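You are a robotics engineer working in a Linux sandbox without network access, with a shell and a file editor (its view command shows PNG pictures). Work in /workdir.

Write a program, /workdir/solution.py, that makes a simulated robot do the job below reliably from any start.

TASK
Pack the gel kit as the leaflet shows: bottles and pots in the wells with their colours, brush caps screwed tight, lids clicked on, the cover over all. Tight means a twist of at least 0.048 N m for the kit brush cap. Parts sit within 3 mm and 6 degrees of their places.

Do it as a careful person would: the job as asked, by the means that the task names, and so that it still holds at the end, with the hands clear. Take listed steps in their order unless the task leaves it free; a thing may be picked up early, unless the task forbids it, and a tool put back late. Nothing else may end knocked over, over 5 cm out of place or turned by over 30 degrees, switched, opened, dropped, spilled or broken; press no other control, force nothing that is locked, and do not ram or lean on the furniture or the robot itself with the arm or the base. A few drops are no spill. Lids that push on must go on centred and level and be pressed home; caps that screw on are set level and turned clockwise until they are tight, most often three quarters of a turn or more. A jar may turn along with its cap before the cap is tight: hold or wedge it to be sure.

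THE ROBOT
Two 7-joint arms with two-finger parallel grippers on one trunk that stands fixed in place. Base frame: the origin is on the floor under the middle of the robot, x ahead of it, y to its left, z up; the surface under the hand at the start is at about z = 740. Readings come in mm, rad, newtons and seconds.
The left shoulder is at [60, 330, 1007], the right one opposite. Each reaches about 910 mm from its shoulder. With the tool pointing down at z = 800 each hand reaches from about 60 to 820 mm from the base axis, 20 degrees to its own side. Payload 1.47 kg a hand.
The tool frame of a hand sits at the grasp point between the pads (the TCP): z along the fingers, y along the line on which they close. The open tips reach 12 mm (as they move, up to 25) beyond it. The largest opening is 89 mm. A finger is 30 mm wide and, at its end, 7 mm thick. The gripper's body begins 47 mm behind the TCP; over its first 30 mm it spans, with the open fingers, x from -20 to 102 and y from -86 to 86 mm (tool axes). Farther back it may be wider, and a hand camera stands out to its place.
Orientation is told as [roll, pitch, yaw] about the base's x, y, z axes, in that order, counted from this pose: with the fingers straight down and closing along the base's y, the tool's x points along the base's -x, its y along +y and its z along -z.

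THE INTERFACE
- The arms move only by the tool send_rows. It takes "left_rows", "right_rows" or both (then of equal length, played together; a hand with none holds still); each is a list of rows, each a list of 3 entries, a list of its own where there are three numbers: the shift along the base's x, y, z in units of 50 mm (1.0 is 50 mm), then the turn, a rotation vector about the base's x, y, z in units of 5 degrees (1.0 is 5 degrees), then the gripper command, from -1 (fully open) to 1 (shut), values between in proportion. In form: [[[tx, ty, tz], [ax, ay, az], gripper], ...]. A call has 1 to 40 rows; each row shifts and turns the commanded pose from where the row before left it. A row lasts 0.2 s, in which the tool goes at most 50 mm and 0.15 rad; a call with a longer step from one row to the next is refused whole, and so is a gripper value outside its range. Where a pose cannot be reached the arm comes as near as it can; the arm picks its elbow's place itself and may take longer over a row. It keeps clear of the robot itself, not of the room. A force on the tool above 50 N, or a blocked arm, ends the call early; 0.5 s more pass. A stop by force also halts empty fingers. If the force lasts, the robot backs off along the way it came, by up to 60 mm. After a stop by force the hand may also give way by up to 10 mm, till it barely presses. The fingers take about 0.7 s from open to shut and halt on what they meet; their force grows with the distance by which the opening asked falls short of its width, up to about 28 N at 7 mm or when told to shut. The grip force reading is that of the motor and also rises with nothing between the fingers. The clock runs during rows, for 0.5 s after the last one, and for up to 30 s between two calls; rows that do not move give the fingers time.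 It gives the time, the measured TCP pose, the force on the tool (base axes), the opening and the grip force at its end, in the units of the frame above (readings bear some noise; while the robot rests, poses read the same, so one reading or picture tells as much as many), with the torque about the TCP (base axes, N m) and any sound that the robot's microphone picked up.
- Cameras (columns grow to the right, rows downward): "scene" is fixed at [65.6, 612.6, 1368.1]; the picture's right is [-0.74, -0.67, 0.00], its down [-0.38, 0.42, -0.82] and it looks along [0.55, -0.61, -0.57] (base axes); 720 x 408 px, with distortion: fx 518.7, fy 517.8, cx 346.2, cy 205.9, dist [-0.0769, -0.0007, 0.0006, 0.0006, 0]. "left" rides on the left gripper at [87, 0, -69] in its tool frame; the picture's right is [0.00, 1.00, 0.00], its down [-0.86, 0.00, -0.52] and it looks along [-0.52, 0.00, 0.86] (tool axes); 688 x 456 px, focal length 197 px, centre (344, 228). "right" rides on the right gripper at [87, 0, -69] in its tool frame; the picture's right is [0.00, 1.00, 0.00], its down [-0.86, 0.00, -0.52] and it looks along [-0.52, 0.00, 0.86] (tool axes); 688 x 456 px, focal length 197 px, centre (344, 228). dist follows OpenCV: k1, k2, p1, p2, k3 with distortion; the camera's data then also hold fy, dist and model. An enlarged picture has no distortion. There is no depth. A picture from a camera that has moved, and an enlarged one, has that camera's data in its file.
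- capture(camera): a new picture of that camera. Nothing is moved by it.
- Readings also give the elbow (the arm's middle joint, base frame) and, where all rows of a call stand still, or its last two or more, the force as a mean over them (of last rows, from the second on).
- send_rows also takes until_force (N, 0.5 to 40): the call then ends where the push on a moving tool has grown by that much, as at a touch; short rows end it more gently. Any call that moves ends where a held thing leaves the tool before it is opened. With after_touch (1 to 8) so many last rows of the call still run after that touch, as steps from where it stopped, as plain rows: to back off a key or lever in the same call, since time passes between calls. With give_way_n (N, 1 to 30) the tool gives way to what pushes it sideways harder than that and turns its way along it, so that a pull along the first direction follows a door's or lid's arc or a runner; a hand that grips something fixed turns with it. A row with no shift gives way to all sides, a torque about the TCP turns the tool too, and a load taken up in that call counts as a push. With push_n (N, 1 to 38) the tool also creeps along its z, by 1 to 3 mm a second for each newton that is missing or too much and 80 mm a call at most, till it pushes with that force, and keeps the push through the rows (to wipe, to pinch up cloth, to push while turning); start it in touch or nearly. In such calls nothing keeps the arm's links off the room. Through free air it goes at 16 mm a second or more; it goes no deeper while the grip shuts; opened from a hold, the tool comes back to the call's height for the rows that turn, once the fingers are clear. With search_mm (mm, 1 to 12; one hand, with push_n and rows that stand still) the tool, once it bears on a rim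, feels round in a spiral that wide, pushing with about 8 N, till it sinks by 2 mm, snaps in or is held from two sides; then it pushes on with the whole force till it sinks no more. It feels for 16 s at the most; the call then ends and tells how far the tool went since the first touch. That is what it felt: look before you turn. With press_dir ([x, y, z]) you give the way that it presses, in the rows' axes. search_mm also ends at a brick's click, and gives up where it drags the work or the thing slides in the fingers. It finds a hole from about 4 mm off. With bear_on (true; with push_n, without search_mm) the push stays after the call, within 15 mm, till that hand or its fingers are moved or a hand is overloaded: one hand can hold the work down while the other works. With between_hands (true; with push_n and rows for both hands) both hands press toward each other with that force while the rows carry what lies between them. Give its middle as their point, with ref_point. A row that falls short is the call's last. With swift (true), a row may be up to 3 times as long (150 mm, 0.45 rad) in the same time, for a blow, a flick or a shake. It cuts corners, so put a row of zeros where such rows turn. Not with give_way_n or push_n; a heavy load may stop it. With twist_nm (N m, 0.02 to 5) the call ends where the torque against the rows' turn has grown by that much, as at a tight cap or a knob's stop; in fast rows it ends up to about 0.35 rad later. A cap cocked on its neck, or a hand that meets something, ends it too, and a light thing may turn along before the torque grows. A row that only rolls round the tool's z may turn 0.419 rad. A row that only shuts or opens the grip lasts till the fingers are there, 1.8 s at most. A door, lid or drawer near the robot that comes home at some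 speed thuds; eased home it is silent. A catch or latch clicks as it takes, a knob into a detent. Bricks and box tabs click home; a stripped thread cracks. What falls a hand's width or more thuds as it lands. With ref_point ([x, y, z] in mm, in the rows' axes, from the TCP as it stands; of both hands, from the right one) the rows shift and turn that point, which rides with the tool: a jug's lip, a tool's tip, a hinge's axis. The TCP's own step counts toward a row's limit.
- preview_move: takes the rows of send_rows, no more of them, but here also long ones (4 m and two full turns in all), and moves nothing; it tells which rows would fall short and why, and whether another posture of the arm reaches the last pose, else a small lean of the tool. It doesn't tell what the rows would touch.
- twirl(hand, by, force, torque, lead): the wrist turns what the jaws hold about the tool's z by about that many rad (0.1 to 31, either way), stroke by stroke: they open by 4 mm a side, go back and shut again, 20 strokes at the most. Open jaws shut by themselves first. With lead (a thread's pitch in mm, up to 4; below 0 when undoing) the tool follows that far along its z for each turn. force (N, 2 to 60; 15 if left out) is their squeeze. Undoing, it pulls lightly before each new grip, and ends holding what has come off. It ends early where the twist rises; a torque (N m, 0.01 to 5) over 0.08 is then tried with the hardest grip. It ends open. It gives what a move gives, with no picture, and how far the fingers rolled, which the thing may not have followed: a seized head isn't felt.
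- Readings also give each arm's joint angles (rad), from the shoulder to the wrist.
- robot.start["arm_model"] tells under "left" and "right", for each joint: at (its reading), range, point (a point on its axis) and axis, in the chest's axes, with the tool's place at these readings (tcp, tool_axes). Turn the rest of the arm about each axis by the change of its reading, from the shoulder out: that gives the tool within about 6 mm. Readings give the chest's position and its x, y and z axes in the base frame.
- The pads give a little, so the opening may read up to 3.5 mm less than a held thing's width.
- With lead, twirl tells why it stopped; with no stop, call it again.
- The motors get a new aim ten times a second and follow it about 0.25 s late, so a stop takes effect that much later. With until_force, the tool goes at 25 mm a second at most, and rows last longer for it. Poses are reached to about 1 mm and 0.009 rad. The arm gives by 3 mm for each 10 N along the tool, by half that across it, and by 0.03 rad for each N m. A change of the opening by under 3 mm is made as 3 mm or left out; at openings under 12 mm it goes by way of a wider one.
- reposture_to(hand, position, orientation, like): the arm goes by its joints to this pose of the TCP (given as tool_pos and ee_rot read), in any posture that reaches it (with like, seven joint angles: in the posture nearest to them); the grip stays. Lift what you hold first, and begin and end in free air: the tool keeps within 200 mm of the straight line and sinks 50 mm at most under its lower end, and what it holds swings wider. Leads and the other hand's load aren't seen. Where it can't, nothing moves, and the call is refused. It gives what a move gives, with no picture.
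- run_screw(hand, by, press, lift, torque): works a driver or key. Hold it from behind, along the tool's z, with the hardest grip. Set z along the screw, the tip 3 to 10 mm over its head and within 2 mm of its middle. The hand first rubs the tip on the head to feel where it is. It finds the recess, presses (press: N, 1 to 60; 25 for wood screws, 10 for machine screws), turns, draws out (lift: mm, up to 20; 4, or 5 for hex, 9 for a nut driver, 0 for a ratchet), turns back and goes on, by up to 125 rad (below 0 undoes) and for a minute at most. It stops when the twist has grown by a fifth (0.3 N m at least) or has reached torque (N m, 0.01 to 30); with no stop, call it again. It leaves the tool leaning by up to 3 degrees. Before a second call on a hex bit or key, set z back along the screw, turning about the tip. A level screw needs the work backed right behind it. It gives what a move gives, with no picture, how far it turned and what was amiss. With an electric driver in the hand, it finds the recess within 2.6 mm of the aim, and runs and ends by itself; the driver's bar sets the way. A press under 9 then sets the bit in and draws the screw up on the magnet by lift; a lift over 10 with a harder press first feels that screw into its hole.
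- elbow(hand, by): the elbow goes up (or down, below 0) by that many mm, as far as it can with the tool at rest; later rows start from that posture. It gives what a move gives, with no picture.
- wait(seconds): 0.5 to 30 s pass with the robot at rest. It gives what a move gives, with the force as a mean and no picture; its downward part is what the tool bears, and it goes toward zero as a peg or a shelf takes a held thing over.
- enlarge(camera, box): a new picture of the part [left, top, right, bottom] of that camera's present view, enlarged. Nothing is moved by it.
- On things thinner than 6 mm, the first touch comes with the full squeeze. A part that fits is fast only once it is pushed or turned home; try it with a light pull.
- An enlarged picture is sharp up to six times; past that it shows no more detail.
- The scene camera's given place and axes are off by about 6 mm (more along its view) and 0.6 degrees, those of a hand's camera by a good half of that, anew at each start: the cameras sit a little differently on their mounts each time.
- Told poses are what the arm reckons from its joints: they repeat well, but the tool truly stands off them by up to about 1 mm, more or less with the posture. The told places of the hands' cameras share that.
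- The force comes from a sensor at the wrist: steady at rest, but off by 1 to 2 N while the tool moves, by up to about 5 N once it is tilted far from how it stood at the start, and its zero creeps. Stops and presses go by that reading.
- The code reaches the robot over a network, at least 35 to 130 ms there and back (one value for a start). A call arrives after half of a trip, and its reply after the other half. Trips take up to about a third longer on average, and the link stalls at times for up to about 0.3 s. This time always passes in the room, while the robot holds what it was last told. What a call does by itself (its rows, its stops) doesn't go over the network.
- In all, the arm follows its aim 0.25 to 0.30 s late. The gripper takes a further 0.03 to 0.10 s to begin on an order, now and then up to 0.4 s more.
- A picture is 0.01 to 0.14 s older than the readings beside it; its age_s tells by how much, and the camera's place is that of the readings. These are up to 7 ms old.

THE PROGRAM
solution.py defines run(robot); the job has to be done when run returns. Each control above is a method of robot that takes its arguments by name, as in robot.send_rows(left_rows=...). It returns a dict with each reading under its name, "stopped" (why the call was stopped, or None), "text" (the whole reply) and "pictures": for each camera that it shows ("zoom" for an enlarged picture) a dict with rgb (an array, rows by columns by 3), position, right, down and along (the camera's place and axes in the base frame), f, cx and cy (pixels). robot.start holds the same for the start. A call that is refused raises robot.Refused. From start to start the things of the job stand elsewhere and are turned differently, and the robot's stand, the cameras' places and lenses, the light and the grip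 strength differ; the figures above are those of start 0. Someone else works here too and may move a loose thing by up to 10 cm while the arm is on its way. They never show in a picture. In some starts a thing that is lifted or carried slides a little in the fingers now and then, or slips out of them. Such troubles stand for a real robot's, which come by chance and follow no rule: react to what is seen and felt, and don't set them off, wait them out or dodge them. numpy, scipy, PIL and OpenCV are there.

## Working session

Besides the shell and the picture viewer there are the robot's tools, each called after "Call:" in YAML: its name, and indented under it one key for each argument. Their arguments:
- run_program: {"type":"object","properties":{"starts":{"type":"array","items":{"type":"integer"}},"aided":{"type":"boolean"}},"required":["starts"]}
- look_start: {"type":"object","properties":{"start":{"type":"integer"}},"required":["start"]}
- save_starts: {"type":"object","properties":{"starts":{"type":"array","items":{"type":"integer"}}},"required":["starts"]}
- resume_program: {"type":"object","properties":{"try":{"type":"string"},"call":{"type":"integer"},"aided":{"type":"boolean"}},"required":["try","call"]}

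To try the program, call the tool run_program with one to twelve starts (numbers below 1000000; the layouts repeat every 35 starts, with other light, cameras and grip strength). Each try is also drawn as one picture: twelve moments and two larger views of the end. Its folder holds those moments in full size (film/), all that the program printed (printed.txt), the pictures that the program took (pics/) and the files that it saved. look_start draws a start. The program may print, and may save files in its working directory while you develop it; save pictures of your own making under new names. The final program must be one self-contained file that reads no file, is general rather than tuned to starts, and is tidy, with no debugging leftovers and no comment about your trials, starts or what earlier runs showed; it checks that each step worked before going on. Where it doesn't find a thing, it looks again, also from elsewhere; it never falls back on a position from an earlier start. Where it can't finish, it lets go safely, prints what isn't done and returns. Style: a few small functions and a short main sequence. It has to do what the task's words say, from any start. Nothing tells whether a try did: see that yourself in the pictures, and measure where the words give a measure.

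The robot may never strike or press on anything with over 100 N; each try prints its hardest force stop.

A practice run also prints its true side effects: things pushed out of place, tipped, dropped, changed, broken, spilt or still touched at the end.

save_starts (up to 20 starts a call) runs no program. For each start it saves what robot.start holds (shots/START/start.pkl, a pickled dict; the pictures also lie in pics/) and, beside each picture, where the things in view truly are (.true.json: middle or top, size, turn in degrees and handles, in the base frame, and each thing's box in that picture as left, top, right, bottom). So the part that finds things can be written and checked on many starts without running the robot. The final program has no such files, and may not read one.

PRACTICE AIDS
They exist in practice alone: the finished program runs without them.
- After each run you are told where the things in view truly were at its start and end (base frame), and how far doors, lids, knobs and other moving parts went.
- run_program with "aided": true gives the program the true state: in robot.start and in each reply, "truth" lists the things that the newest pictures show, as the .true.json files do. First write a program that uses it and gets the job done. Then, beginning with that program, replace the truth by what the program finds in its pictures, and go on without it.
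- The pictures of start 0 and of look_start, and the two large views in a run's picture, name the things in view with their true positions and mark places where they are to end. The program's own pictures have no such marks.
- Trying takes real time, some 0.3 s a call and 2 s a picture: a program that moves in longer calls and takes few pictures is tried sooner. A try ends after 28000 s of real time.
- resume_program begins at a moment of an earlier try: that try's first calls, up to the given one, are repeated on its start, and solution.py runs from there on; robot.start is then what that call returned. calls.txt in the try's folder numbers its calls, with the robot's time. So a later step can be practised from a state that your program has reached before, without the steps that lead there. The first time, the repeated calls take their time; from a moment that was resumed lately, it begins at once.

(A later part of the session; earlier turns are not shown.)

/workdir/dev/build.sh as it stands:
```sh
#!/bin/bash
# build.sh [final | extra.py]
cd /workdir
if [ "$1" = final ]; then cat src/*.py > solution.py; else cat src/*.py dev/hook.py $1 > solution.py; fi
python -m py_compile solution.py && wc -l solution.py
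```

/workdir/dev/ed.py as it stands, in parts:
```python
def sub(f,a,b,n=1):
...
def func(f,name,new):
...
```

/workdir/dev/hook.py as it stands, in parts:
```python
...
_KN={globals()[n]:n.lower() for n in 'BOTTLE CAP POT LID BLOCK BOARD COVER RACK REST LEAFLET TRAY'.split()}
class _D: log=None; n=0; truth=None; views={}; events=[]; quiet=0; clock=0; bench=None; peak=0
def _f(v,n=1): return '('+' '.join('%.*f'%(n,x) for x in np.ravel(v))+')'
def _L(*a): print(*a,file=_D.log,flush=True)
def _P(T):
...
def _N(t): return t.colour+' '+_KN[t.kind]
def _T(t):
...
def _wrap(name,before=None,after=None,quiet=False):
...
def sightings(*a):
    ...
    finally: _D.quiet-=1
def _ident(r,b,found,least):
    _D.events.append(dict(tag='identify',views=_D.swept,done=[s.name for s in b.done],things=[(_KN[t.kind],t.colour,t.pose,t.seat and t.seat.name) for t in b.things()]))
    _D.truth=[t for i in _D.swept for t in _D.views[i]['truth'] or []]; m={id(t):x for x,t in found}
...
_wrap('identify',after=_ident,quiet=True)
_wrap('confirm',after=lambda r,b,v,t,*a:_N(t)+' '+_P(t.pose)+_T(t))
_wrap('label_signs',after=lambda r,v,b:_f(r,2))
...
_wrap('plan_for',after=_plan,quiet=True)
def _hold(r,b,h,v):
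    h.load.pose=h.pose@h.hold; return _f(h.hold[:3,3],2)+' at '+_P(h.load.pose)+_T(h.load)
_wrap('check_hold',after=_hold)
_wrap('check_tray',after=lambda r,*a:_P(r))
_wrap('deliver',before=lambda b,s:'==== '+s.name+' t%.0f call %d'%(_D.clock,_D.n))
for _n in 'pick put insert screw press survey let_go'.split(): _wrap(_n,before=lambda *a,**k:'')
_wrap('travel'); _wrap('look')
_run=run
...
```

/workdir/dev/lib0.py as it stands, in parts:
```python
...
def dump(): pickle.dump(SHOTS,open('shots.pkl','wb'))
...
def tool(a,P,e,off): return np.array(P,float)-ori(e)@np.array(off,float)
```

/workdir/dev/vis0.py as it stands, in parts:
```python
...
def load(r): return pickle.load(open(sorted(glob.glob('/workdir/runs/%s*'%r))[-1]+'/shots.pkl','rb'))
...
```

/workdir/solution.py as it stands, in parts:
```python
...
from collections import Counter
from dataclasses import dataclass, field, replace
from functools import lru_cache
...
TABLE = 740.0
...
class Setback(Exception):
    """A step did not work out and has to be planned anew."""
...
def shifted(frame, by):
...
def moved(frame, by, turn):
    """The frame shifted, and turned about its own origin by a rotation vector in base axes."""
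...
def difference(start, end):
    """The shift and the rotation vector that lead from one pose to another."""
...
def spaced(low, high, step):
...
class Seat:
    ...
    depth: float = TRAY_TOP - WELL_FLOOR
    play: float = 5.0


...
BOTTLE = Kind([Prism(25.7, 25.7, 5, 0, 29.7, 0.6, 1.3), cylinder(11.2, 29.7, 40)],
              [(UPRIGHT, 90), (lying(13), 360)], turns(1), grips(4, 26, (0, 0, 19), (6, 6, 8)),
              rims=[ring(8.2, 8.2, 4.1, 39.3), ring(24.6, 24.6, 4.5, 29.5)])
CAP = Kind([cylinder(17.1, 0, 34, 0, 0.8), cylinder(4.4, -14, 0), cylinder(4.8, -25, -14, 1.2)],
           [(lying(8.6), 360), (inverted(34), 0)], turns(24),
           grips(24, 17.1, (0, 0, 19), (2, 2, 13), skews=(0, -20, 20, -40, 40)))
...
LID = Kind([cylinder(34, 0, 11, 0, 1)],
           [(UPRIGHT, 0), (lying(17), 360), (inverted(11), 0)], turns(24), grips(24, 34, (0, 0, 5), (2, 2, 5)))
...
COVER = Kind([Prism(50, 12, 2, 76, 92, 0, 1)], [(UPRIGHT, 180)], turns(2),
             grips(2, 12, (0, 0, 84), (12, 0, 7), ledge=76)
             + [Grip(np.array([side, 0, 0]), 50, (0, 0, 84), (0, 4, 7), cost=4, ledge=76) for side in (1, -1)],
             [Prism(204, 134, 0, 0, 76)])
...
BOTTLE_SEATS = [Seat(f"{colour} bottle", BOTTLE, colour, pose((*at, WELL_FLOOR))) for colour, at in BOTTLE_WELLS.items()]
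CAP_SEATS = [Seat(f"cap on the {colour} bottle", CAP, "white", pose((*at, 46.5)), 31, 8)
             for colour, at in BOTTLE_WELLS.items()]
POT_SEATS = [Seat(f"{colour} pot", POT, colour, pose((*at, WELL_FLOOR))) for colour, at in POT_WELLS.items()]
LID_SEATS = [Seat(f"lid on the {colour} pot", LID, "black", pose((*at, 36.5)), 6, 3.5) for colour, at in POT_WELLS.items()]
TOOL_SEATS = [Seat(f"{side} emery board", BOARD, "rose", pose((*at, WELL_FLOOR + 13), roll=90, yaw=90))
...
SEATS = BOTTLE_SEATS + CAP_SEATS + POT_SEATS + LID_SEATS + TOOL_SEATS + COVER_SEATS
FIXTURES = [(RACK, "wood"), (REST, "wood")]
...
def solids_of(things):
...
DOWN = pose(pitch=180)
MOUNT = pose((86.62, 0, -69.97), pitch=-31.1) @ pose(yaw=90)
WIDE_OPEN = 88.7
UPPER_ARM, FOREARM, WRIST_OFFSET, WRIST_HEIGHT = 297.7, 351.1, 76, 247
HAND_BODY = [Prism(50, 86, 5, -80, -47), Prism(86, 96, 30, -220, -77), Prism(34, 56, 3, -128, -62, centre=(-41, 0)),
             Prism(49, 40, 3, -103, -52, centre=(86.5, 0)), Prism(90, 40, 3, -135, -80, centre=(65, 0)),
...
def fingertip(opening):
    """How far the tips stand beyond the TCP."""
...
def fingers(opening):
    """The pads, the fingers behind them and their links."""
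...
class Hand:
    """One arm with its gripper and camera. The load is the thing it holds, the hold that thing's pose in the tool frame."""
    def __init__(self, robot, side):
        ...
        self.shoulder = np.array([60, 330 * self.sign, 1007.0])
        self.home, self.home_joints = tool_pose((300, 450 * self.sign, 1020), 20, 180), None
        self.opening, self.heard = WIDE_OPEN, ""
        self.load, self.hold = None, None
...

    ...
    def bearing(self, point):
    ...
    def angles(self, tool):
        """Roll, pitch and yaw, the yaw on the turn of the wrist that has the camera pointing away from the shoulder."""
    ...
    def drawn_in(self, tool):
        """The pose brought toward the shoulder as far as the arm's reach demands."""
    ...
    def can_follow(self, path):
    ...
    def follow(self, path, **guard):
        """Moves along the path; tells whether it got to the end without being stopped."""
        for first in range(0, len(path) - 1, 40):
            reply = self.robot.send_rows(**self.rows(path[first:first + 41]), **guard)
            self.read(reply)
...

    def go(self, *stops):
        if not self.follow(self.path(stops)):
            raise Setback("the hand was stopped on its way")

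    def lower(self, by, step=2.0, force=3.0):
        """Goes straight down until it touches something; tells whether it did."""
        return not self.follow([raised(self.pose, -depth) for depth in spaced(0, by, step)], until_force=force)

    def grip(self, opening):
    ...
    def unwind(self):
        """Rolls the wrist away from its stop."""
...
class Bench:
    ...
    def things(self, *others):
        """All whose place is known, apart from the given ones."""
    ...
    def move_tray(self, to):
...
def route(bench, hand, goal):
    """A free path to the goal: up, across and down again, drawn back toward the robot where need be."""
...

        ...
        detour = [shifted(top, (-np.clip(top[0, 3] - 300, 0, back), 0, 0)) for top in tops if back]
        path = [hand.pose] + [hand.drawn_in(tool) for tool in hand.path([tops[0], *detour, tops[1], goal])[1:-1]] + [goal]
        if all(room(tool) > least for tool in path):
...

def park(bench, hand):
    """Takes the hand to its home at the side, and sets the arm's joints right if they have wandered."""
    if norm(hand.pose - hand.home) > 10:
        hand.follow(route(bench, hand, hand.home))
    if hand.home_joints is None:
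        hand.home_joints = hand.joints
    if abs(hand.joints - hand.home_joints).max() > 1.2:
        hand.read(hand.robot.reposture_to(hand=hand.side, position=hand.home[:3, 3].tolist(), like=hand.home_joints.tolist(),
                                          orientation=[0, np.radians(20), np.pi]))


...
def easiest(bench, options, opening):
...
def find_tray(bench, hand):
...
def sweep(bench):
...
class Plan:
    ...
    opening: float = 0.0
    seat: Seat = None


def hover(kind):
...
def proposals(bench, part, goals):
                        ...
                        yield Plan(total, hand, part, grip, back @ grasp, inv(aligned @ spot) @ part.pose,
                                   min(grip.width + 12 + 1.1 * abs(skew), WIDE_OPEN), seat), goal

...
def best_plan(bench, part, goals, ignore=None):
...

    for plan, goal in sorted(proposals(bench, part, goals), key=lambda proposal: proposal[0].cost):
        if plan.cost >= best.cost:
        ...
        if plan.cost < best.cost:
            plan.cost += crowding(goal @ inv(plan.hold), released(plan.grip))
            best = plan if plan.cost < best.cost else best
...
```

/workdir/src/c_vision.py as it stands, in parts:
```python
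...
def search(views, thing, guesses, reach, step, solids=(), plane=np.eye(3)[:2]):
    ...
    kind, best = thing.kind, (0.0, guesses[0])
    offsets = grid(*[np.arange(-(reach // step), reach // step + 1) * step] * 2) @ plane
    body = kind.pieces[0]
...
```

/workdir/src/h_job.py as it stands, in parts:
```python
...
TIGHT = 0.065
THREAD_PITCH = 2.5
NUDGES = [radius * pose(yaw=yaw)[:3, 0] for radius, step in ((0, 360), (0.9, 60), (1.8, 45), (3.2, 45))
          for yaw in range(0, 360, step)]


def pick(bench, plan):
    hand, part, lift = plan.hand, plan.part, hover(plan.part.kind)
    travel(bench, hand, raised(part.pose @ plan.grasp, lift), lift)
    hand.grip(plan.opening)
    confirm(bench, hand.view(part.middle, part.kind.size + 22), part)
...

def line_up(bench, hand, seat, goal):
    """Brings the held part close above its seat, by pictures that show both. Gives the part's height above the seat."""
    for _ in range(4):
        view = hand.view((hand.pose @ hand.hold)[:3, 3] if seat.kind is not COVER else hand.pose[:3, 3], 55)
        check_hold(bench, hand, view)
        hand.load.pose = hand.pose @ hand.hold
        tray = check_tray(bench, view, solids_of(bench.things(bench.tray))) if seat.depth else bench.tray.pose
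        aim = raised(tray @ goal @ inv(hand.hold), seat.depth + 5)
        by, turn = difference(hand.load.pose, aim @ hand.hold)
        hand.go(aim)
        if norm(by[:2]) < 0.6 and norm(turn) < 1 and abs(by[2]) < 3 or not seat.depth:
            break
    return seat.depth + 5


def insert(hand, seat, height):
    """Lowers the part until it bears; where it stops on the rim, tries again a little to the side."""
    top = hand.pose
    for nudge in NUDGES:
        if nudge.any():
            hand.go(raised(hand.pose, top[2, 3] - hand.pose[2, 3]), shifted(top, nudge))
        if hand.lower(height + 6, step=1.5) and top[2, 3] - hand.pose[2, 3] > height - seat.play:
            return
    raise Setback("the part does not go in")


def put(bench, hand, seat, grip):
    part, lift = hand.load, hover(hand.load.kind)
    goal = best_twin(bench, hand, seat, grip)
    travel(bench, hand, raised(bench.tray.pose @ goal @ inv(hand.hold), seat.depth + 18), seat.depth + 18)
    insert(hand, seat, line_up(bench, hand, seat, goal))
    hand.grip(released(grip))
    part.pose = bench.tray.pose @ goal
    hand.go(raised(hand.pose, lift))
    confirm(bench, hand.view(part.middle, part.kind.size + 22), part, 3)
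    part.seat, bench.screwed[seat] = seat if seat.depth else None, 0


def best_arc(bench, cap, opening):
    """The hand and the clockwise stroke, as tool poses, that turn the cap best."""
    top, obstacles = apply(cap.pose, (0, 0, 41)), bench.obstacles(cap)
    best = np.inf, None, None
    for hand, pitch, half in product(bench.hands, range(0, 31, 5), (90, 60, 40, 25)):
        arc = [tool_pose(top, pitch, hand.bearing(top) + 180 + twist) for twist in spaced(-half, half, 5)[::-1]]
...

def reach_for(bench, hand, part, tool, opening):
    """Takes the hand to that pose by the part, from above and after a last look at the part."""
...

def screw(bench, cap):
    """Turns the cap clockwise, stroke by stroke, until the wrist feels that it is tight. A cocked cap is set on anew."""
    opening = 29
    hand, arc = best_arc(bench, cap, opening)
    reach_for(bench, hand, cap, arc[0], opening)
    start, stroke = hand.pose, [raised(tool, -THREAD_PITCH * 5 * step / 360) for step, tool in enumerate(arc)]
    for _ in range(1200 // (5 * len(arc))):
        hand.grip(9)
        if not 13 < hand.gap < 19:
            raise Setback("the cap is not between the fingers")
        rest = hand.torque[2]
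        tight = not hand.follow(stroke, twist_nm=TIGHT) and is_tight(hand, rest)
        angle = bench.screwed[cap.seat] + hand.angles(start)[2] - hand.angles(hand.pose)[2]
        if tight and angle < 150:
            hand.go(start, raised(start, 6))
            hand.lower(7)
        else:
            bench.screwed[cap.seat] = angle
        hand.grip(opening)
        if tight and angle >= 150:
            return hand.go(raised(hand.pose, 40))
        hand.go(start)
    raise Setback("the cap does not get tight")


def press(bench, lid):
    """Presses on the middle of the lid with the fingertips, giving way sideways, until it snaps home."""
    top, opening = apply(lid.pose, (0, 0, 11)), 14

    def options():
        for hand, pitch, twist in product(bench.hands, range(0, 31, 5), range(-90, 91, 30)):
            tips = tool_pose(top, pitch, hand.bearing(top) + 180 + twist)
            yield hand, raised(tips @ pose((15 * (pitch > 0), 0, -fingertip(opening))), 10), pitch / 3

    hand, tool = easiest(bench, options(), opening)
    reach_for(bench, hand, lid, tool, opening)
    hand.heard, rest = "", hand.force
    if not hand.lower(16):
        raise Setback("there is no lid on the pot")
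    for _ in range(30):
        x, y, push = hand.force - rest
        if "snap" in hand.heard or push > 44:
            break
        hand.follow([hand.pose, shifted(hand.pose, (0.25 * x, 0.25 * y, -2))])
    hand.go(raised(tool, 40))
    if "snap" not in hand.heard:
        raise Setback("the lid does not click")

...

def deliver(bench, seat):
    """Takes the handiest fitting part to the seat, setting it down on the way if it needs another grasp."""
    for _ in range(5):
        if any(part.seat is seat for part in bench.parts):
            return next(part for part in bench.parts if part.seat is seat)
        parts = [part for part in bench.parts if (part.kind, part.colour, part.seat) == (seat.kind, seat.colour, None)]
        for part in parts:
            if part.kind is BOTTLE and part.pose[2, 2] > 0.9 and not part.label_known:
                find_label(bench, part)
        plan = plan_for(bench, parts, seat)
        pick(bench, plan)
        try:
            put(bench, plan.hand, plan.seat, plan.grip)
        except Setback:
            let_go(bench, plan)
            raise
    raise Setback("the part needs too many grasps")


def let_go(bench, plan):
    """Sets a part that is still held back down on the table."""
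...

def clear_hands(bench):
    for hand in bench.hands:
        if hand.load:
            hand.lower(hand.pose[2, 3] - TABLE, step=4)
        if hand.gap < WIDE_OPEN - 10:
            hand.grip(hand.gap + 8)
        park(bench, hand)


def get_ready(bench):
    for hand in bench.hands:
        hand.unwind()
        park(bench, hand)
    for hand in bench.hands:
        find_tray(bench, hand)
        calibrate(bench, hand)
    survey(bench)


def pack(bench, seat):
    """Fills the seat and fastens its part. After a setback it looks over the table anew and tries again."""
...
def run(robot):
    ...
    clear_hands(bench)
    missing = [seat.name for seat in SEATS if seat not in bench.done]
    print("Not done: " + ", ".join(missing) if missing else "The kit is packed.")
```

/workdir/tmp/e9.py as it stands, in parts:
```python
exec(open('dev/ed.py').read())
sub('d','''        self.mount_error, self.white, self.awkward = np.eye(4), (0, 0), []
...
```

Call:
resume_program:
  try: "016_start7"
  call: 79

```text
start 7: the program ran to its end; ended at 148 s after 8 calls; force stops 0; side effects: gk gel red is still touched; picture: runs/020_start7/film.png
truly, at the start (base frame, mm): red kit bottle middle [658.0, 376.0, 760.0], turned 66.0 degrees; pink kit bottle middle [571.0, 129.0, 760.0], turned -45.0 degrees; purple kit bottle middle [611.0, -221.0, 760.0], turned 70.0 degrees; teal kit bottle middle [421.0, 271.0, 760.0], turned -55.0 degrees; gold glitter pot middle [643.0, -461.0, 755.0], turned -113.0 degrees; silver glitter pot middle [614.0, -369.0, 755.0], turned -133.0 degrees; blue glitter pot middle [633.0, -281.0, 755.0], turned 116.0 degrees; buffing block middle [450.0, -334.0, 768.0], turned 143.0 degrees; mini emery board middle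 [448.0, -51.0, 757.0], turned -89.0 degrees; mini emery board middle [450.0, -155.0, 757.0], turned -89.0 degrees; clear kit cover middle [716.0, 209.0, 786.0], turned 80.0 degrees; kit brush cap middle [568.0, -480.0, 749.0], turned -109.0 degrees; kit brush cap middle [746.0, -171.0, 749.0], turned -171.0 degrees; kit brush cap middle [459.0, -272.0, 749.0], turned -179.0 degrees; kit brush cap middle [706.0, -199.0, 749.0], turned -16.0 degrees; pot lid middle [895.0, -305.0, 745.0], turned -101.0 degrees
truly, at the end (base frame, mm): red kit bottle middle [308.0, 449.0, 997.0], turned 2.0 degrees; pink kit bottle middle [571.0, 129.0, 760.0], turned -45.0 degrees; purple kit bottle middle [611.0, -221.0, 760.0], turned 70.0 degrees; teal kit bottle middle [421.0, 271.0, 760.0], turned -55.0 degrees; gold glitter pot middle [643.0, -461.0, 755.0], turned -113.0 degrees; silver glitter pot middle [614.0, -369.0, 755.0], turned -133.0 degrees; blue glitter pot middle [633.0, -281.0, 755.0], turned 116.0 degrees; buffing block middle [450.0, -334.0, 768.0], turned 143.0 degrees; mini emery board middle [448.0, -51.0, 757.0], turned -89.0 degrees; mini emery board middle [450.0, -155.0, 757.0], turned -89.0 degrees; clear kit cover middle [716.0, 209.0, 786.0], turned 80.0 degrees; kit brush cap middle [568.0, -480.0, 749.0], turned -109.0 degrees; kit brush cap middle [746.0, -171.0, 749.0], turned -171.0 degrees; kit brush cap middle [459.0, -272.0, 749.0], turned -179.0 degrees; kit brush cap middle [706.0, -199.0, 749.0], turned -16.0 degrees; pot lid middle [895.0, -305.0, 745.0], turned -101.0 degrees
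home (123 61 -166 156 28 73 -54) [-56.0, 127.2, 1191.0] [299.8, 450.3, 1019.5] 141.2
home->reset it found no way there; nothing moved
at reset (108 19 -119 106 17 83 -14) [81.9, 248.0, 1292.2] [500.7, 331.0, 1079.4] 144.6
in place it found no way there; nothing moved
home (122 62 -165 156 30 74 -55) [-50.9, 123.0, 1189.0] [300.1, 448.9, 1020.3] 148.1
(-25 -61 -8 158 3 65 -30)
clock 148 wall 17 cpu 0 calls 8
```

```bash
cd /workdir; cat > tmp/x4.py <<'E'
def _main(robot):
    b=Bench(robot); h=b.hands[0]; h.opening=18
    def show(tag,r): print(tag,_f(np.degrees(r['left_joint angles']),0),r['left_elbow'],r['left_tool_pos'],r['clock'])
    def rp(tag,h,T,pitch,like):
        try: r=robot.reposture_to(hand=h.side,position=T[:3,3].tolist(),orientation=[0,np.radians(pitch),np.pi],like=like); h.read(r); show(tag,r)
        except robot.Refused as e: print(tag,e)
    h.lower(60); h.grip(50); h.go(raised(h.pose,160),h.home); show('home',robot.wait(seconds=0.5))
    rp('at home',h,h.home,20,[0.45,-1,0,2.7,0,1.15,0.4])
    R=tool_pose((500,330,1080),0,180)
    rp('home->reset',h,R,0,[0,0,0,1.85,0,1.3,0])
    h.go(R); show('at reset',robot.wait(seconds=0.5))
    rp('in place',h,R,0,[0,0,0,1.85,0,1.3,0])
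    rp('half',h,R,0,(h.joints*[.5,1,.5,1,1,1,1]).tolist())
    rp('in place',h,R,0,[0,0,0,1.85,0,1.3,0])
    h.go(h.home); show('home',robot.wait(seconds=0.5))
E
dev/build.sh tmp/x4.py; grep -h "reposture" runs/016_*/log.txt | sed 's/ F ([^)]*) T ([^)]*)//' | cut -c1-150 | head -5
```

```text
1466 solution.py
  #31 t60 r reposture_to (299.9 -449.7 1020.0) (0.0 20.0 -179.9) gap 88.7 q (12 66 -39)
  #232 t431 l reposture_to (299.6 449.6 1020.4) (-0.1 20.1 -179.9) gap 28.8 q (-8 65 -21)
  #254 t473 r reposture_to (300.3 -449.5 1020.1) (0.0 19.8 -180.0) gap 26.1 q (-26 72 -3)
  #404 t832 l reposture_to (299.9 450.8 1019.8) (0.1 20.2 179.8) gap 40.5 q (-7 65 -21)
  #365 t681 l reposture_to (300.0 449.4 1019.5) (-0.2 20.2 180.0) gap 28.4 q (-12 66 -16)
```

Call:
resume_program:
  try: "016_start7"
  call: 79

```text
start 7: the program ran to its end; ended at 164 s after 13 calls; force stops 0; side effects: none; picture: runs/021_start7/film.png
truly, at the start (base frame, mm): red kit bottle middle [658.0, 376.0, 760.0], turned 66.0 degrees; pink kit bottle middle [571.0, 129.0, 760.0], turned -45.0 degrees; purple kit bottle middle [611.0, -221.0, 760.0], turned 70.0 degrees; teal kit bottle middle [421.0, 271.0, 760.0], turned -55.0 degrees; gold glitter pot middle [643.0, -461.0, 755.0], turned -113.0 degrees; silver glitter pot middle [614.0, -369.0, 755.0], turned -133.0 degrees; blue glitter pot middle [633.0, -281.0, 755.0], turned 116.0 degrees; buffing block middle [450.0, -334.0, 768.0], turned 143.0 degrees; mini emery board middle [448.0, -51.0, 757.0], turned -89.0 degrees; mini emery board middle [450.0, -155.0, 757.0], turned -89.0 degrees; clear kit cover middle [716.0, 209.0, 786.0], turned 80.0 degrees; kit brush cap middle [568.0, -480.0, 749.0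], turned -109.0 degrees; kit brush cap middle [746.0, -171.0, 749.0], turned -171.0 degrees; kit brush cap middle [459.0, -272.0, 749.0], turned -179.0 degrees; kit brush cap middle [706.0, -199.0, 749.0], turned -16.0 degrees; pot lid middle [895.0, -305.0, 745.0], turned -101.0 degrees
truly, at the end (base frame, mm): red kit bottle middle [659.0, 376.0, 760.0], turned 66.0 degrees; pink kit bottle middle [571.0, 129.0, 760.0], turned -45.0 degrees; purple kit bottle middle [611.0, -221.0, 760.0], turned 70.0 degrees; teal kit bottle middle [421.0, 271.0, 760.0], turned -55.0 degrees; gold glitter pot middle [643.0, -461.0, 755.0], turned -113.0 degrees; silver glitter pot middle [614.0, -369.0, 755.0], turned -133.0 degrees; blue glitter pot middle [633.0, -281.0, 755.0], turned 116.0 degrees; buffing block middle [450.0, -334.0, 768.0], turned 143.0 degrees; mini emery board middle [448.0, -51.0, 757.0], turned -89.0 degrees; mini emery board middle [450.0, -155.0, 757.0], turned -89.0 degrees; clear kit cover middle [716.0, 209.0, 786.0], turned 80.0 degrees; kit brush cap middle [568.0, -480.0, 749.0], turned -109.0 degrees; kit brush cap middle [746.0, -171.0, 749.0], turned -171.0 degrees; kit brush cap middle [459.0, -272.0, 749.0], turned -179.0 degrees; kit brush cap middle [706.0, -199.0, 749.0], turned -16.0 degrees; pot lid middle [895.0, -305.0, 745.0], turned -101.0 degrees
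home (123 62 -166 156 29 73 -55) [-55.9, 127.0, 1190.9] [299.7, 450.5, 1019.9] 149.4
at home (6 -69 -28 156 -24 70 -5) [-193.0, 379.9, 1155.0] [300.0, 449.5, 1020.0] 153.7
home->reset (1 -8 -1 107 -0 81 0) [73.0, 330.0, 1304.1] [500.1, 329.7, 1080.0] 155.8
at reset (1 -8 -1 107 0 81 -0) [73.0, 330.8, 1304.1] [500.2, 330.4, 1080.3] 157.6
in place (1 -8 -1 107 0 81 -0) [73.0, 330.8, 1304.1] [500.2, 330.4, 1080.3] 158.4
half (1 -8 -1 107 0 81 -0) [73.0, 330.8, 1304.1] [500.2, 330.4, 1080.3] 159.2
in place (1 -8 -1 107 0 81 -0) [73.0, 330.8, 1304.1] [500.2, 330.4, 1080.3] 160.0
home (-11 -63 -17 158 -9 65 -19) [-176.9, 298.0, 1184.1] [300.3, 449.5, 1019.6] 163.5
clock 164 wall 17 cpu 0 calls 13
```

```bash
cd /workdir; cat > tmp/e10.py <<'E'
exec(open('dev/ed.py').read())
sub('c','''* step] * 2) @ plane''','''* step] * len(plane)) @ plane''')
E
python tmp/e10.py
cat > tmp/h5.py <<'E'
exec(open('/workdir/tmp/h3.py').read().split("exec(open('tmp/h4.py')")[0])
rows=[]
for name,i,n,kn,col,hold,e in data:
    r=getrun(name); view=r.view(i); m=r.meta[i]; kind=NK[kn]; tool=m['tool']; thing=Thing(kind,col)
    squash=tool@np.diag([1,(m['gap']+0.3)/24 if kind is BLOCK else 1,1,1])@inv(tool); expected=squash@tool@hold
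    x,_,z=apply(hold,kind.pieces[0].middle)-MOUNT[:3,3]
    axes=(tool@pose(pitch=heading((z,x))))[:3,:3]
    out=[]
    for g,s in ((expected,0.1),(search([view],thing,[expected],7,0.5,plane=axes.T[:1])[1],0.1),(search([view],thing,[expected],6,0.7,plane=axes.T[::2])[1],2)):
        sh,T=adjust([view],kind,g,(1.5,1,s,0.3,0.7,0.3),1.2,axes=axes)
        out+=[axes[:,0]@(mid(kind,T)-mid(kind,expected)),sh,search([view],thing,[T],0.4,0.5)[0]]
    et=axes.T@tool[:3,:3]@e
    rows.append((name,i,kn,et[0],et[2],*out))
pickle.dump(rows,open('tmp/h5.pkl','wb'))
E
python tmp/h5.py; cat > tmp/h6.py <<'E'
import pickle,numpy as np
np.set_printoptions(precision=2,suppress=True,linewidth=200)
for r in pickle.load(open('tmp/h5.pkl','rb')):
    a=np.array(r[3:]); t=a[0] if abs(a[0])>2.3 else 0
    if max(abs(a[2]-t),abs(a[5]-t))>1.7 or t: print(r[0][:3],r[0][9:],r[1],r[2],'true %.1f %.1f'%tuple(a[:2]),*['| %.1f %.2f %.2f'%tuple(a[k:k+3]) for k in(2,5,8)])
E
python tmp/h6.py
```

```text
013 0 408 pot true -0.1 0.7 | -0.0 0.68 0.23 | -5.1 0.51 0.22 | -0.6 0.67 0.36
013 0 426 pot true -0.5 0.9 | -0.6 0.64 0.15 | -5.9 0.51 0.17 | -1.7 0.69 0.18
013 0 446 pot true -1.1 3.3 | -0.5 0.53 0.17 | -6.0 0.55 0.21 | -1.1 0.85 0.35
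013 0 448 pot true -1.2 2.7 | -0.5 0.53 0.15 | -5.9 0.50 0.19 | -1.8 0.72 0.28
013 0 576 board true 5.0 -5.2 | 0.6 0.86 0.32 | 4.0 0.85 0.35 | 3.3 0.95 0.39
013 0 578 board true 5.6 -5.1 | 0.3 0.74 0.33 | 4.1 0.90 0.36 | 3.4 0.96 0.39
013 0 668 board true 5.0 -3.2 | -0.9 0.92 0.34 | 6.6 0.91 0.36 | 3.3 0.91 0.37
013 0 670 board true 4.9 -2.9 | 0.1 0.60 0.23 | 4.5 0.72 0.30 | 2.9 0.86 0.35
013 10 87 bottle true 2.7 1.5 | -0.2 0.37 0.17 | 2.6 0.65 0.37 | 2.7 0.73 0.43
013 10 89 bottle true 2.2 1.6 | -0.4 0.33 0.16 | 2.5 0.65 0.35 | 2.8 0.68 0.44
013 10 197 bottle true 2.4 -0.1 | 0.4 0.43 0.19 | 1.8 0.61 0.31 | 1.9 0.73 0.41
013 17 437 pot true 0.3 0.9 | 0.5 0.67 0.24 | -4.5 0.62 0.25 | 0.3 0.86 0.30
013 17 455 pot true 0.2 2.7 | 0.3 0.63 0.11 | -4.9 0.54 0.16 | -4.9 0.49 0.21
013 17 457 pot true -0.4 2.8 | -0.1 0.51 0.09 | -4.7 0.52 0.16 | -4.9 0.51 0.19
013 17 649 board true 5.4 -4.3 | 0.4 0.81 0.31 | 7.2 0.87 0.42 | 4.0 0.93 0.43
013 17 651 board true 5.4 -3.5 | 0.6 0.72 0.33 | 4.7 0.88 0.39 | 4.0 0.78 0.39
013 17 743 board true 3.2 1.7 | -0.7 0.76 0.31 | 2.9 0.77 0.38 | 5.4 0.82 0.35
013 17 745 board true 3.2 1.2 | -0.6 0.95 0.34 | 4.5 0.80 0.32 | 4.5 0.80 0.32
016 10 415 pot true -0.0 0.5 | -0.0 0.75 0.16 | -5.3 0.45 0.19 | -1.0 0.71 0.19
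016 10 569 board true 0.9 -0.2 | -0.1 0.69 0.24 | 4.9 0.80 0.29 | 0.6 0.66 0.25
016 10 571 board true 0.3 -0.2 | -0.1 0.93 0.34 | 4.5 0.86 0.35 | 6.2 0.88 0.36
016 11 120 bottle true 3.4 0.2 | 0.8 0.66 0.38 | 0.8 0.67 0.38 | 0.9 0.73 0.44
016 11 216 cap true 1.3 -2.0 | -0.0 0.81 0.07 | -6.5 0.57 0.08 | -0.4 0.87 0.10
016 11 218 cap true 1.1 -2.2 | 0.1 0.83 0.07 | -6.6 0.56 0.07 | -0.1 0.76 0.09
016 11 262 cap true -3.2 2.3 | 0.1 0.61 0.23 | -2.4 0.76 0.38 | -2.5 0.81 0.39
016 11 264 cap true -3.7 2.4 | -0.1 0.62 0.23 | -2.5 0.74 0.37 | -2.6 0.68 0.40
016 11 1026 pot true 2.3 -0.1 | 0.6 0.86 0.27 | 0.6 0.86 0.27 | 0.5 0.93 0.27
016 11 1044 pot true 1.3 -0.9 | -0.2 0.77 0.19 | -5.2 0.49 0.18 | -0.9 0.65 0.17
016 11 1195 board true 0.1 0.6 | -0.1 0.56 0.25 | 3.6 0.45 0.20 | 4.9 0.57 0.23
016 11 1243 board true 0.4 -5.2 | 0.9 0.71 0.35 | 2.2 0.95 0.40 | 0.5 0.60 0.37
016 11 1245 board true -0.1 -5.7 | 0.8 0.91 0.36 | 5.4 0.89 0.39 | 3.2 0.78 0.36
016 3 1028 cap true 2.4 -0.6 | -0.2 0.65 0.07 | 1.3 0.87 0.15 | 1.9 0.87 0.17
016 3 1092 pot true 1.3 -0.9 | -0.1 0.53 0.12 | -4.0 0.51 0.19 | -4.0 0.41 0.19
016 3 1269 board true 1.6 -0.7 | 0.7 0.97 0.42 | 8.1 0.98 0.45 | 6.5 0.92 0.42
016 3 1271 board true 0.7 -0.1 | 0.7 0.71 0.28 | 5.2 0.84 0.37 | 2.8 0.69 0.36
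016 3 1375 board true 2.7 3.8 | 0.4 0.80 0.38 | 3.4 0.90 0.40 | 7.0 0.95 0.39
016 3 1377 board true 2.5 5.2 | 0.4 0.88 0.27 | 4.3 0.74 0.36 | 6.2 0.69 0.34
016 5 195 bottle true 2.8 3.7 | 0.0 0.36 0.12 | 2.6 0.66 0.31 | 3.0 0.64 0.38
016 5 197 bottle true 3.5 5.7 | -0.1 0.29 0.15 | 4.0 0.60 0.29 | 4.5 0.67 0.38
016 5 215 cap true -2.4 -0.1 | -0.2 0.94 0.49 | -0.2 0.94 0.49 | -0.8 0.68 0.34
016 5 217 cap true -2.8 -0.2 | -0.3 0.98 0.53 | -0.3 0.98 0.53 | -0.3 0.96 0.53
016 5 613 board true 1.5 -0.2 | 0.4 0.80 0.35 | 6.7 0.86 0.36 | 0.6 0.77 0.35
016 8 392 cap true -19.5 1.9 | -0.2 0.37 0.06 | 5.0 0.41 0.13 | 4.7 0.43 0.14
```

```bash
cd /workdir; cp -r src tmp/src_018; cat > tmp/e11.py <<'E'
exec(open('dev/ed.py').read())
# ---- kit
sub('b','''    play: float = 5.0''','''    play: float = 7.0''')
sub('b','''46.5)), 31, 8)''','''46.5)), 31, 3)''')
sub('b','''36.5)), 6, 3.5)''','''36.5)), 6, 4.2)''')
# ---- hands
sub('d','''WIDE_OPEN = 88.7
''','''WIDE_OPEN = 88.7
HOME_JOINTS = [-0.45, -1.07, -0.15, 2.75, 0.0, 1.13, -0.5]
''')
sub('d','''        self.home, self.home_joints = tool_pose((300, 450 * self.sign, 1020), 20, 180), None
''','''        self.home = tool_pose((300, 450 * self.sign, 1020), 20, 180)
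''')
func('d','path','''
    def path(self, *stops):
        """Poses close enough for rows, from the first stop through the others."""
        marks = [np.r_[tool[:3, 3], self.angles(tool)] for tool in stops]
        poses = [stops[0]]
        for start, end in zip(marks, marks[1:]):
            count = int(max(norm((end - start)[:3]) / 28, norm((end - start)[3:]) / 7)) + 1
            poses += [pose(mark[:3], *mark[3:]) @ DOWN for mark in np.linspace(start, end, count + 1)[1:]]
        return poses
''')
sub('d','''self.follow(self.path(stops))''','''self.follow(self.path(self.pose, *stops))''')
sub('d','''        for first in range(0, len(path) - 1, 40):
            reply = self.robot.send_rows(**self.rows(path[first:first + 41]), **guard)''','''        for start in range(0, len(path) - 1, 40):
            reply = self.robot.send_rows(**self.rows(path[start:start + 41]), **guard)''')
sub('d','''spaced(0, by, step)], until_force=force)
''','''spaced(0, max(by, 0), step)], until_force=force)

    def push(self, rest, step):
        """Goes down by a small step, yielding to what pushes sideways. Gives the upward force beyond the one at rest."""
        x, y, _ = self.force - rest
        self.follow([self.pose, shifted(self.pose, (0.22 * x, 0.22 * y, -step))])
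        return self.force[2] - rest[2]
''')
# ---- routes
sub('e','''hand.path([tops[0], *detour, tops[1], goal])[1:-1]]''','''hand.path(hand.pose, tops[0], *detour, tops[1], goal)[1:-1]]''')
func('e','park','''
def park(bench, hand):
    """Takes the empty hand to its home at the side, and sets the arm's joints right if they have wandered."""
    if norm(hand.pose - hand.home) > 10:
        hand.follow(route(bench, hand, hand.home))
    if abs(hand.joints - HOME_JOINTS).max() > 1.1:
        with suppress(hand.robot.Refused):
            hand.read(hand.robot.reposture_to(hand=hand.side, position=hand.home[:3, 3].tolist(), like=HOME_JOINTS,
                                              orientation=[0, np.radians(20), np.pi]))
''')
func('e','travel','''
def travel(bench, hand, goal, *onward):
    """Takes the hand to the goal, if it can go on from there through the other poses. The other hand stands aside."""
    park(bench, bench.hands[hand is bench.hands[0]])
    later = [hand.drawn_in(tool) for tool in hand.path(goal, *onward)[1:]]
    path = route(bench, hand, goal)
    reachable = hand.can_follow(path + later)
    if not reachable and not hand.load:
        park(bench, hand)
        path = route(bench, hand, goal)
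        reachable = hand.can_follow(path + later)
    if not (reachable and hand.follow(path) and norm(hand.pose - goal) < 6):
        hand.awkward += [goal, *onward[-1:]]
        raise Setback("the arm can't get there")
''')
sub('a','''from dataclasses''','''from contextlib import suppress
from dataclasses''')
# ---- finding
func('f','identify','''
def missing(bench):
    """How many things of each kind and colour are not known yet."""
    wanted = Counter([(seat.kind, seat.colour) for seat in SEATS] + FIXTURES)
    return wanted - Counter((part.kind, part.colour) for part in bench.parts)


def is_free(bench, thing):
    return not any(overlap(thing, part) for part in bench.parts)


def identify(bench, found, least):
    """Adds the best set of sightings that don't overlap to the known parts."""
    for merit, thing in sorted(found, key=first, reverse=True):
        if merit > least and missing(bench)[thing.kind, thing.colour] and is_free(bench, thing):
            bench.parts.append(thing)
''')
func('f','survey','''
def first_survey(bench):
    """Finds the things as they were laid out."""
    views = sweep(bench)
    find_leaflet(bench, views)
    identify(bench, [found for sort in missing(bench) for found in sightings(bench, views, Thing(*sort), False)], 0.2)


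def inspect(bench, thing):
    """Looks closely from two sides at a thing that may lie any way up: (merit, thing)."""
    views = [look(bench, bench.hands, thing.middle, [(x, side, 200) for x in (-70, 0, 70)], thing.kind.size + 35)
             for side in (95, -95)]
    found = [(merit, other) for merit, other in sightings(bench, views, thing, True)
             if norm(other.middle - thing.middle) < 25 and is_free(bench, other)]
    return max(found, key=first, default=(0, thing))


def recover(bench, views, sort, least):
    """Looks closely at the likeliest places of a missing thing, and adds what it finds to the known parts."""
    tried, found = [], []
    for merit, thing in sorted(sightings(bench, views, Thing(*sort), True), key=first, reverse=True):
        if len(tried) < 3 and merit > 0.05 and is_free(bench, thing) and all(norm(thing.middle - at) > 25 for at in tried):
            tried.append(thing.middle)
            with suppress(Setback):
                merit, thing = inspect(bench, thing)
            found.append((merit, thing))
            identify(bench, found, 0.28)
            if not missing(bench)[sort]:
                return
    identify(bench, found, least)


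def survey(bench, seat):
    """Looks over the table again, keeps what is still in place and searches for the rest. The seat may be filled."""
    for least in (0.2, 0.14, 0.08):
        views = sweep(bench)
        bench.move_tray(refind(views, bench.tray, range(-30, 31, 5), 110, 5)[1])
        doubted = [part for part in bench.parts if part.seat not in bench.done + [seat]]
        bench.parts = [part for part in bench.parts if part.seat in bench.done]
        solids = solids_of(bench.things())
        for part in [Thing(seat.kind, seat.colour, bench.tray.pose @ seat.pose, seat), *doubted]:
            merit, place = fit(views, part, part.pose, 2.5, solids)
            if norm(place - part.pose) < 3.5:
                identify(bench, [(merit, part)], 0.15)
        for sort in missing(bench):
            recover(bench, views, sort, least)
        if not set(missing(bench)) - set(FIXTURES):
            return
''')
# ---- handling
s=open('src/h_job.py').read()
a=s.index('NUDGES ='); b=s.index('def pick')
s=s[:a]+'''NUDGES = [(0, 0), (1, 0), (-1, 0), (0, 1), (0, -1), (2, 0), (-2, 0), (1, 1), (-1, -1), (1, -1), (-1, 1),
          (3, 0), (-3, 0), (0, 2), (0, -2), (4, 0), (-4, 0), (5, 0), (-5, 0), (6, 0), (-6, 0)]
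STANDOFF = 7


'''+s[b:]
open('src/h_job.py','w').write(s)
sub('h','''    travel(bench, hand, raised(part.pose @ plan.grasp, lift), lift)
''','''    grasp, placed = part.pose @ plan.grasp, plan.goal @ inv(plan.hold)
    travel(bench, hand, raised(grasp, lift), grasp, raised(grasp, 110), raised(placed, 110), placed)
''')
sub('g','''    seat: Seat = None
''','''    seat: Seat = None
    goal: np.ndarray = None
''')
sub('g','''WIDE_OPEN), seat), goal''','''WIDE_OPEN), seat, goal)''')
sub('g','''    for plan, goal in sorted(proposals(bench, part, goals), key=lambda proposal: proposal[0].cost):''','''    for plan in sorted(proposals(bench, part, goals), key=lambda plan: plan.cost):''')
sub('g','''crowding(goal @ inv''','''crowding(plan.goal @ inv''')
func('h','check_hold','''
def check_hold(hand, view):
    """Measures how far the part has slid in the fingers, across the line of sight. The soft block shows squashed."""
    part, tool = hand.load, hand.pose
    squash = tool @ np.diag([1, hand.gap / 24 if part.kind is BLOCK else 1, 1, 1])
    x, _, z = apply(hand.hold, part.kind.pieces[0].middle) - MOUNT[:3, 3]
    axes, expected = (tool @ pose(pitch=heading((z, x))))[:3, :3], squash @ hand.hold
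    kept, slid = (adjust([view], part.kind, guess, (1.5, 1, 0.1, 0.3, 0.7, 0.3), 1.2, axes=axes)
                  for guess in (expected, search([view], part, [expected], 7, 0.5, plane=axes.T[:1])[1]))
    by, turn = difference(expected, (slid if slid[0] > kept[0] + 0.12 else kept)[1])
    part.pose = moved(tool @ hand.hold, by, turn)
    hand.hold = inv(tool) @ part.pose
    return abs(by @ axes[:, 0])
''')
func('h','line_up','''
def line_up(bench, hand, seat, goal):
    """Brings the held part close above its seat, by pictures that show both."""
    for _ in range(4):
        view = hand.view((hand.pose @ hand.hold)[:3, 3] if seat.kind is not COVER else hand.pose[:3, 3], 55)
        if check_hold(hand, view) > 2 and seat in CAP_SEATS + LID_SEATS:
            raise Setback("the part has slid in the fingers")
        tray = check_tray(bench, view, solids_of(bench.things(bench.tray))) if seat.depth else bench.tray.pose
        aim = raised(tray @ goal @ inv(hand.hold), seat.depth + STANDOFF)
        by, turn = difference(hand.load.pose, aim @ hand.hold)
        hand.go(aim)
        if norm(by[:2]) < 0.8 and norm(turn) < 1 and abs(by[2]) < 3 or not seat.depth:
            return


def sink(hand, lowest):
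    """Lowers the part until it bears firmly, easing it past bevels and walls that rub. Gives the hand's height then."""
    rest = hand.force
    while hand.lower(hand.pose[2, 3] - lowest, step=1.2, force=2):
        for _ in range(7):
            push = hand.push(rest, 0.8)
            if push > 4:
                return hand.pose[2, 3] + 0.2 * push
    return -np.inf
''')
func('h','insert','''
def insert(hand, seat):
    """Lowers the part into its seat. Where it stops short, tries to the side, most of all the way it can slide in the fingers."""
    top, seated = hand.pose, hand.pose[2, 3] - seat.depth - STANDOFF
    sideways = 1.2 * pose(yaw=hand.angles(top)[2])[:3, :2]
    for nudge in NUDGES if seat.depth else NUDGES[:1]:
        if any(nudge):
            hand.go(raised(hand.pose, top[2, 3] - hand.pose[2, 3]), shifted(top, sideways @ nudge))
        if -np.inf < sink(hand, seated - 10) < seated + seat.play:
            return
    hand.go(raised(hand.pose, top[2, 3] - hand.pose[2, 3]))
    raise Setback("the part does not go in")
''')
func('h','put','''
def put(bench, hand, seat, grip):
    """Sets the held part into a seat or on a free spot, lets go and checks that it stays there."""
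    part, goal = hand.load, best_twin(bench, hand, seat, grip)
    placed = bench.tray.pose @ goal @ inv(hand.hold)
    travel(bench, hand, raised(placed, seat.depth + 18), placed)
    line_up(bench, hand, seat, goal)
    insert(hand, seat)
    hand.grip(released(grip))
    part.pose = bench.tray.pose @ goal
    hand.go(raised(hand.pose, hover(part.kind)))
    if seat not in CAP_SEATS + LID_SEATS:
        confirm(bench, hand.view(part.middle, part.kind.size + 22), part, 3 if seat.depth else 8)
    if seat.depth and norm(part.pose - bench.tray.pose @ goal) > 4:
        raise Setback("the part does not sit in its place")
    part.seat, bench.screwed[seat] = seat if seat.depth else None, 0
''')
func('h','reach_for','''
def reach_for(bench, hand, tool, opening):
    """Takes the hand to that pose over the tray, from above and after a last look at the tray."""
    travel(bench, hand, raised(tool, 35), tool)
    hand.grip(opening)
    before = bench.tray.pose
    check_tray(bench, hand.view(tool[:3, 3] - [0, 0, 50], 70), solids_of(bench.things(bench.tray)))
    hand.go(raised(bench.tray.pose @ inv(before) @ tool, 35))
    if hand.lower(35, step=4):
        raise Setback("the fingers met something")
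''')
func('h','screw','''
def screw(bench, cap):
    """Turns the cap clockwise, stroke by stroke, and tells whether it got tight. A cocked cap is set on anew."""
    opening = 29
    hand, arc = best_arc(bench, cap, opening)
    reach_for(bench, hand, arc[0], opening)
    start, stroke = hand.pose, [raised(tool, -THREAD_PITCH * 5 * step / 360) for step, tool in enumerate(arc)]
    tight = False
    for _ in range(1200 // (5 * len(arc))):
        hand.grip(9)
        if not 13 < hand.gap < 19:
            raise Setback("the cap is not between the fingers")
        rest = hand.torque[2]
        stuck = not hand.follow(stroke, twist_nm=TIGHT) and is_tight(hand, rest)
        angle = bench.screwed[cap.seat] + hand.angles(start)[2] - hand.angles(hand.pose)[2]
        tight = stuck and angle > 150
        if tight:
            hand.go(moved(hand.pose, (0, 0, 0), (0, 0, WELL_TWIST)))
            break
        if stuck:
            hand.go(start, raised(start, 6))
            hand.lower(7)
        else:
            bench.screwed[cap.seat] = angle
        hand.grip(opening)
        hand.go(start)
    hand.grip(opening)
    hand.go(raised(hand.pose, 40))
    return tight
''')
sub('h','''THREAD_PITCH = 2.5
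''','''THREAD_PITCH = 2.5
WELL_TWIST = 4.5
''')
func('h','press','''
def press(bench, lid):
    """Presses on the middle of the lid with the fingertips, and tells whether it snapped home."""
    top, opening = apply(lid.pose, (0, 0, 11)), 14

    def options():
        for hand, pitch, twist in product(bench.hands, range(0, 31, 5), range(-90, 91, 30)):
            tips = tool_pose(top, pitch, hand.bearing(top) + 180 + twist)
            yield hand, raised(tips @ pose((15 * (pitch > 0), 0, -fingertip(opening))), 10), pitch / 3

    hand, tool = easiest(bench, options(), opening)
    reach_for(bench, hand, tool, opening)
    hand.heard, rest = "", hand.force
    if not hand.lower(13):
        raise Setback("there is no lid on the pot")
    on_neck = tool[2, 3] - hand.pose[2, 3] > 5.5
    for _ in range(30 if on_neck else 0):
        if hand.push(rest, 2) > 44 or "snap" in hand.heard:
            break
    hand.go(raised(tool, 40))
    return "snap" in hand.heard
''')
func('h','deliver','''
def deliver(bench, seat):
    """Takes the handiest fitting part to the seat, or to a free spot if it needs another grasp."""
    parts = [part for part in bench.parts if (part.kind, part.colour, part.seat) == (seat.kind, seat.colour, None)]
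    if seat.kind is BOTTLE and parts and parts[0].pose[2, 2] > 0.9 and not parts[0].label_known:
        find_label(bench, parts[0])
    carry(bench, plan_for(bench, parts, seat))


def carry(bench, plan):
    """Carries out a plan. If that fails, the part is set down, or else counts as lost."""
    try:
        pick(bench, plan)
        put(bench, plan.hand, plan.seat, plan.grip)
    except Setback as setback:
        if not set_down(bench, plan):
            bench.parts.remove(plan.part)
            raise
        print(f"Set down to be taken anew: {setback}")
''')
func('h','let_go','''
def set_down(bench, plan):
    """Sets a part that is still held on a free spot of the table; tells whether it stands there."""
    for _, rest in list(rests(bench, plan.part)):
        if plan.hand.load:
            with suppress(Setback):
                put(bench, plan.hand, rest, plan.grip)
                return True
    return False
''')
func('h','clear_hands','''
def clear_hands(bench):
    """Lets go of everything, with a held part resting on what is below it, and parks the hands."""
    for hand in bench.hands:
        with suppress(Setback):
            if hand.load:
                hand.lower(hand.pose[2, 3] - TABLE, step=3)
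        if hand.gap < WIDE_OPEN - 10:
            hand.grip(hand.gap + 8)
        hand.load = None
        with suppress(Setback):
            park(bench, hand)
''')
func('h','get_ready','''
def get_ready(bench):
    """Finds the tray, calibrates both cameras on it and finds the parts."""
    for hand in bench.hands:
        hand.unwind()
        park(bench, hand)
    for hand in bench.hands:
        find_tray(bench, hand)
        calibrate(bench, hand)
    first_survey(bench)
''')
func('h','pack','''
def fasten(bench, part):
    """Screws a cap tight or clicks a lid on. One that does not take counts as lying loose on top, to be set on anew."""
    if part.kind in (CAP, LID) and not (screw if part.kind is CAP else press)(bench, part):
        part.seat, part.pose = None, raised(part.pose, 4)
    return bool(part.seat)


def pack(bench, seat):
    """Fills the seat and fastens its part. After a setback it looks over the table anew and tries again."""
    unsure = bool(set(missing(bench)) - set(FIXTURES)) and not bench.done
    for _ in range(16):
        try:
            if unsure:
                clear_hands(bench)
                survey(bench, seat)
            unsure, seated = False, [part for part in bench.parts if part.seat is seat]
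            if not seated:
                deliver(bench, seat)
            elif fasten(bench, seated[0]):
                return bench.done.append(seat)
        except Setback as setback:
            print(f"{seat.name}: {setback}")
            unsure = True
    raise Setback("too many setbacks")
''')
sub('h','''    missing = [seat.name for seat in SEATS if seat not in bench.done]
    print("Not done: " + ", ".join(missing) if missing else''','''    undone = [seat.name for seat in SEATS if seat not in bench.done]
    print("Not done: " + ", ".join(undone) if undone else''')
# ---- hook
s=open('dev/hook.py').read()
a=s.index('def _ident'); b=s.index("_wrap('confirm'")
s=s[:a]+'''_M={}
_idf=identify
def identify(b,found,least):
    _M.update({t:x for x,t in found}); return _idf(b,found,least)
def _ident(r,b,*a):
    _D.events.append(dict(tag='identify',views=_D.swept,done=[s.name for s in b.done],things=[(_KN[t.kind],t.colour,t.pose,t.seat and t.seat.name) for t in b.things()]))
    _D.truth=[t for i in _D.swept for t in _D.views[i]['truth'] or []]
    return 'missing '+str([c+' '+_KN[k] for k,c in missing(b)])+''.join('\\n    %.2f %s %s%s%s'%(_M[t],_N(t),_P(t.pose),_T(t),' SEATED' if t.seat else '') for t in b.parts if t.seat not in b.done)
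_wrap('first_survey',after=_ident); _wrap('survey',after=_ident)
_wrap('fit',quiet=True)
def _insp(r,b,t):
    ids=sorted(_D.views)[-2:]; _D.truth=[x for i in ids for x in _D.views[i]['truth'] or []]
    _D.events.append(dict(tag='settle',views=ids,kind=_KN[t.kind],colour=t.colour,guess=t.pose,pose=r[1].pose,score=r[0],inspect=True))
    return '%s %s from %s: %.2f %s%s'%(ids,_N(t),_P(t.pose),r[0],_P(r[1].pose),_T(r[1]))
_wrap('inspect',after=_insp)
'''+s[b:]
s=s.replace('''def _hold(r,b,h,v):
    h.load.pose=h.pose@h.hold; return _f''','''def _hold(r,h,v):
    return ('SLID ' if r>2 else '')+_f''')
s=s.replace("survey let_go'","survey set_down'")
s=s.replace("_wrap('travel');","_sk=sink\ndef sink(h,low):\n    n=_D.n; z=_sk(h,low); _L('sink gap %.1f calls %d'%(z-low-10,_D.n-n)); return z\n_wrap('fasten',after=lambda r,b,t:_N(t)+' '+str(r))\n_wrap('travel');")
open('dev/hook.py','w').write(s)
E
python tmp/e11.py && cat > dev/drop.py <<'E'
# drop injection: opens the fingers at a random moment of a carry
import random as _random
_rng=_random.Random(); _follow=Hand.follow; _pk=pick; _DROP=[False]; _P_DROP=float('0.4')
def pick(bench,plan):
    _DROP[0]=_rng.random()<_P_DROP and plan.part.kind is not COVER; _DROP.append(_rng.random()<0.25); return _pk(bench,plan)
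def _fol(self,path,**guard):
    if self.load and _DROP[0] and not guard and len(path)>2 and (_DROP[-1] or len(path)>6):
        _DROP[0]=False; k=_rng.randrange(1,len(path)-1); rows=self.rows(path[:k+3]); key=f'{self.side}_rows'
        for row in rows[key][k-1:]: row[2]=float(max(1-2*(self.gap+8)/WIDE_OPEN,-1))
        _L('DROP',_N(self.load),'at',_P(path[k]@self.hold)); self.read(self.robot.send_rows(**{key:rows[key][-40:]})); self.opening=self.gap; self.load=None
        raise Setback('the part slipped out of the fingers (injected)')
    return _follow(self,path,**guard)
Hand.follow=_fol
E
cat > dev/ins.py <<'E'
# insertion statistics: believed gap of every try, per seat
import re,sys,glob
for d in sorted(sum((glob.glob('/workdir/runs/'+a) for a in sys.argv[1:]),[])):
    out=[]; tag=''
    for l in open(d+'/log.txt'):
        if l.startswith('plan_for'): name=l.split()[2][:3]+('*' if '-> spot' in l else '')
        if l.startswith('set_down'): name=name[:3]+'v'
        if l.startswith('check_hold SLID'): tag='S'
        if l.startswith('insert'): out.append((name+tag,[])); tag=''
        if l.startswith('sink'): out[-1][1].append(l.split()[2])
        if l.startswith('DROP'): out.append(('DROP',['']))
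        if l.startswith('fasten') and 'False' in l: out.append(('LOOSE',['']))
        if l.startswith('survey') and 'missing' in l: out.append(('survey',['' if '[]' in l else l.split('missing')[1].strip()]))
    print(d.split('/')[-1],' '.join('%s:%s'%(n,c[0] if len(c)==1 else '[%d %s..%s]'%(len(c),c[0],c[-1])) for n,c in out if c))
E
dev/build.sh; python -m pyflakes solution.py 2>&1 | head
```

```text
1553 solution.py
python3.13: No module named pyflakes
```

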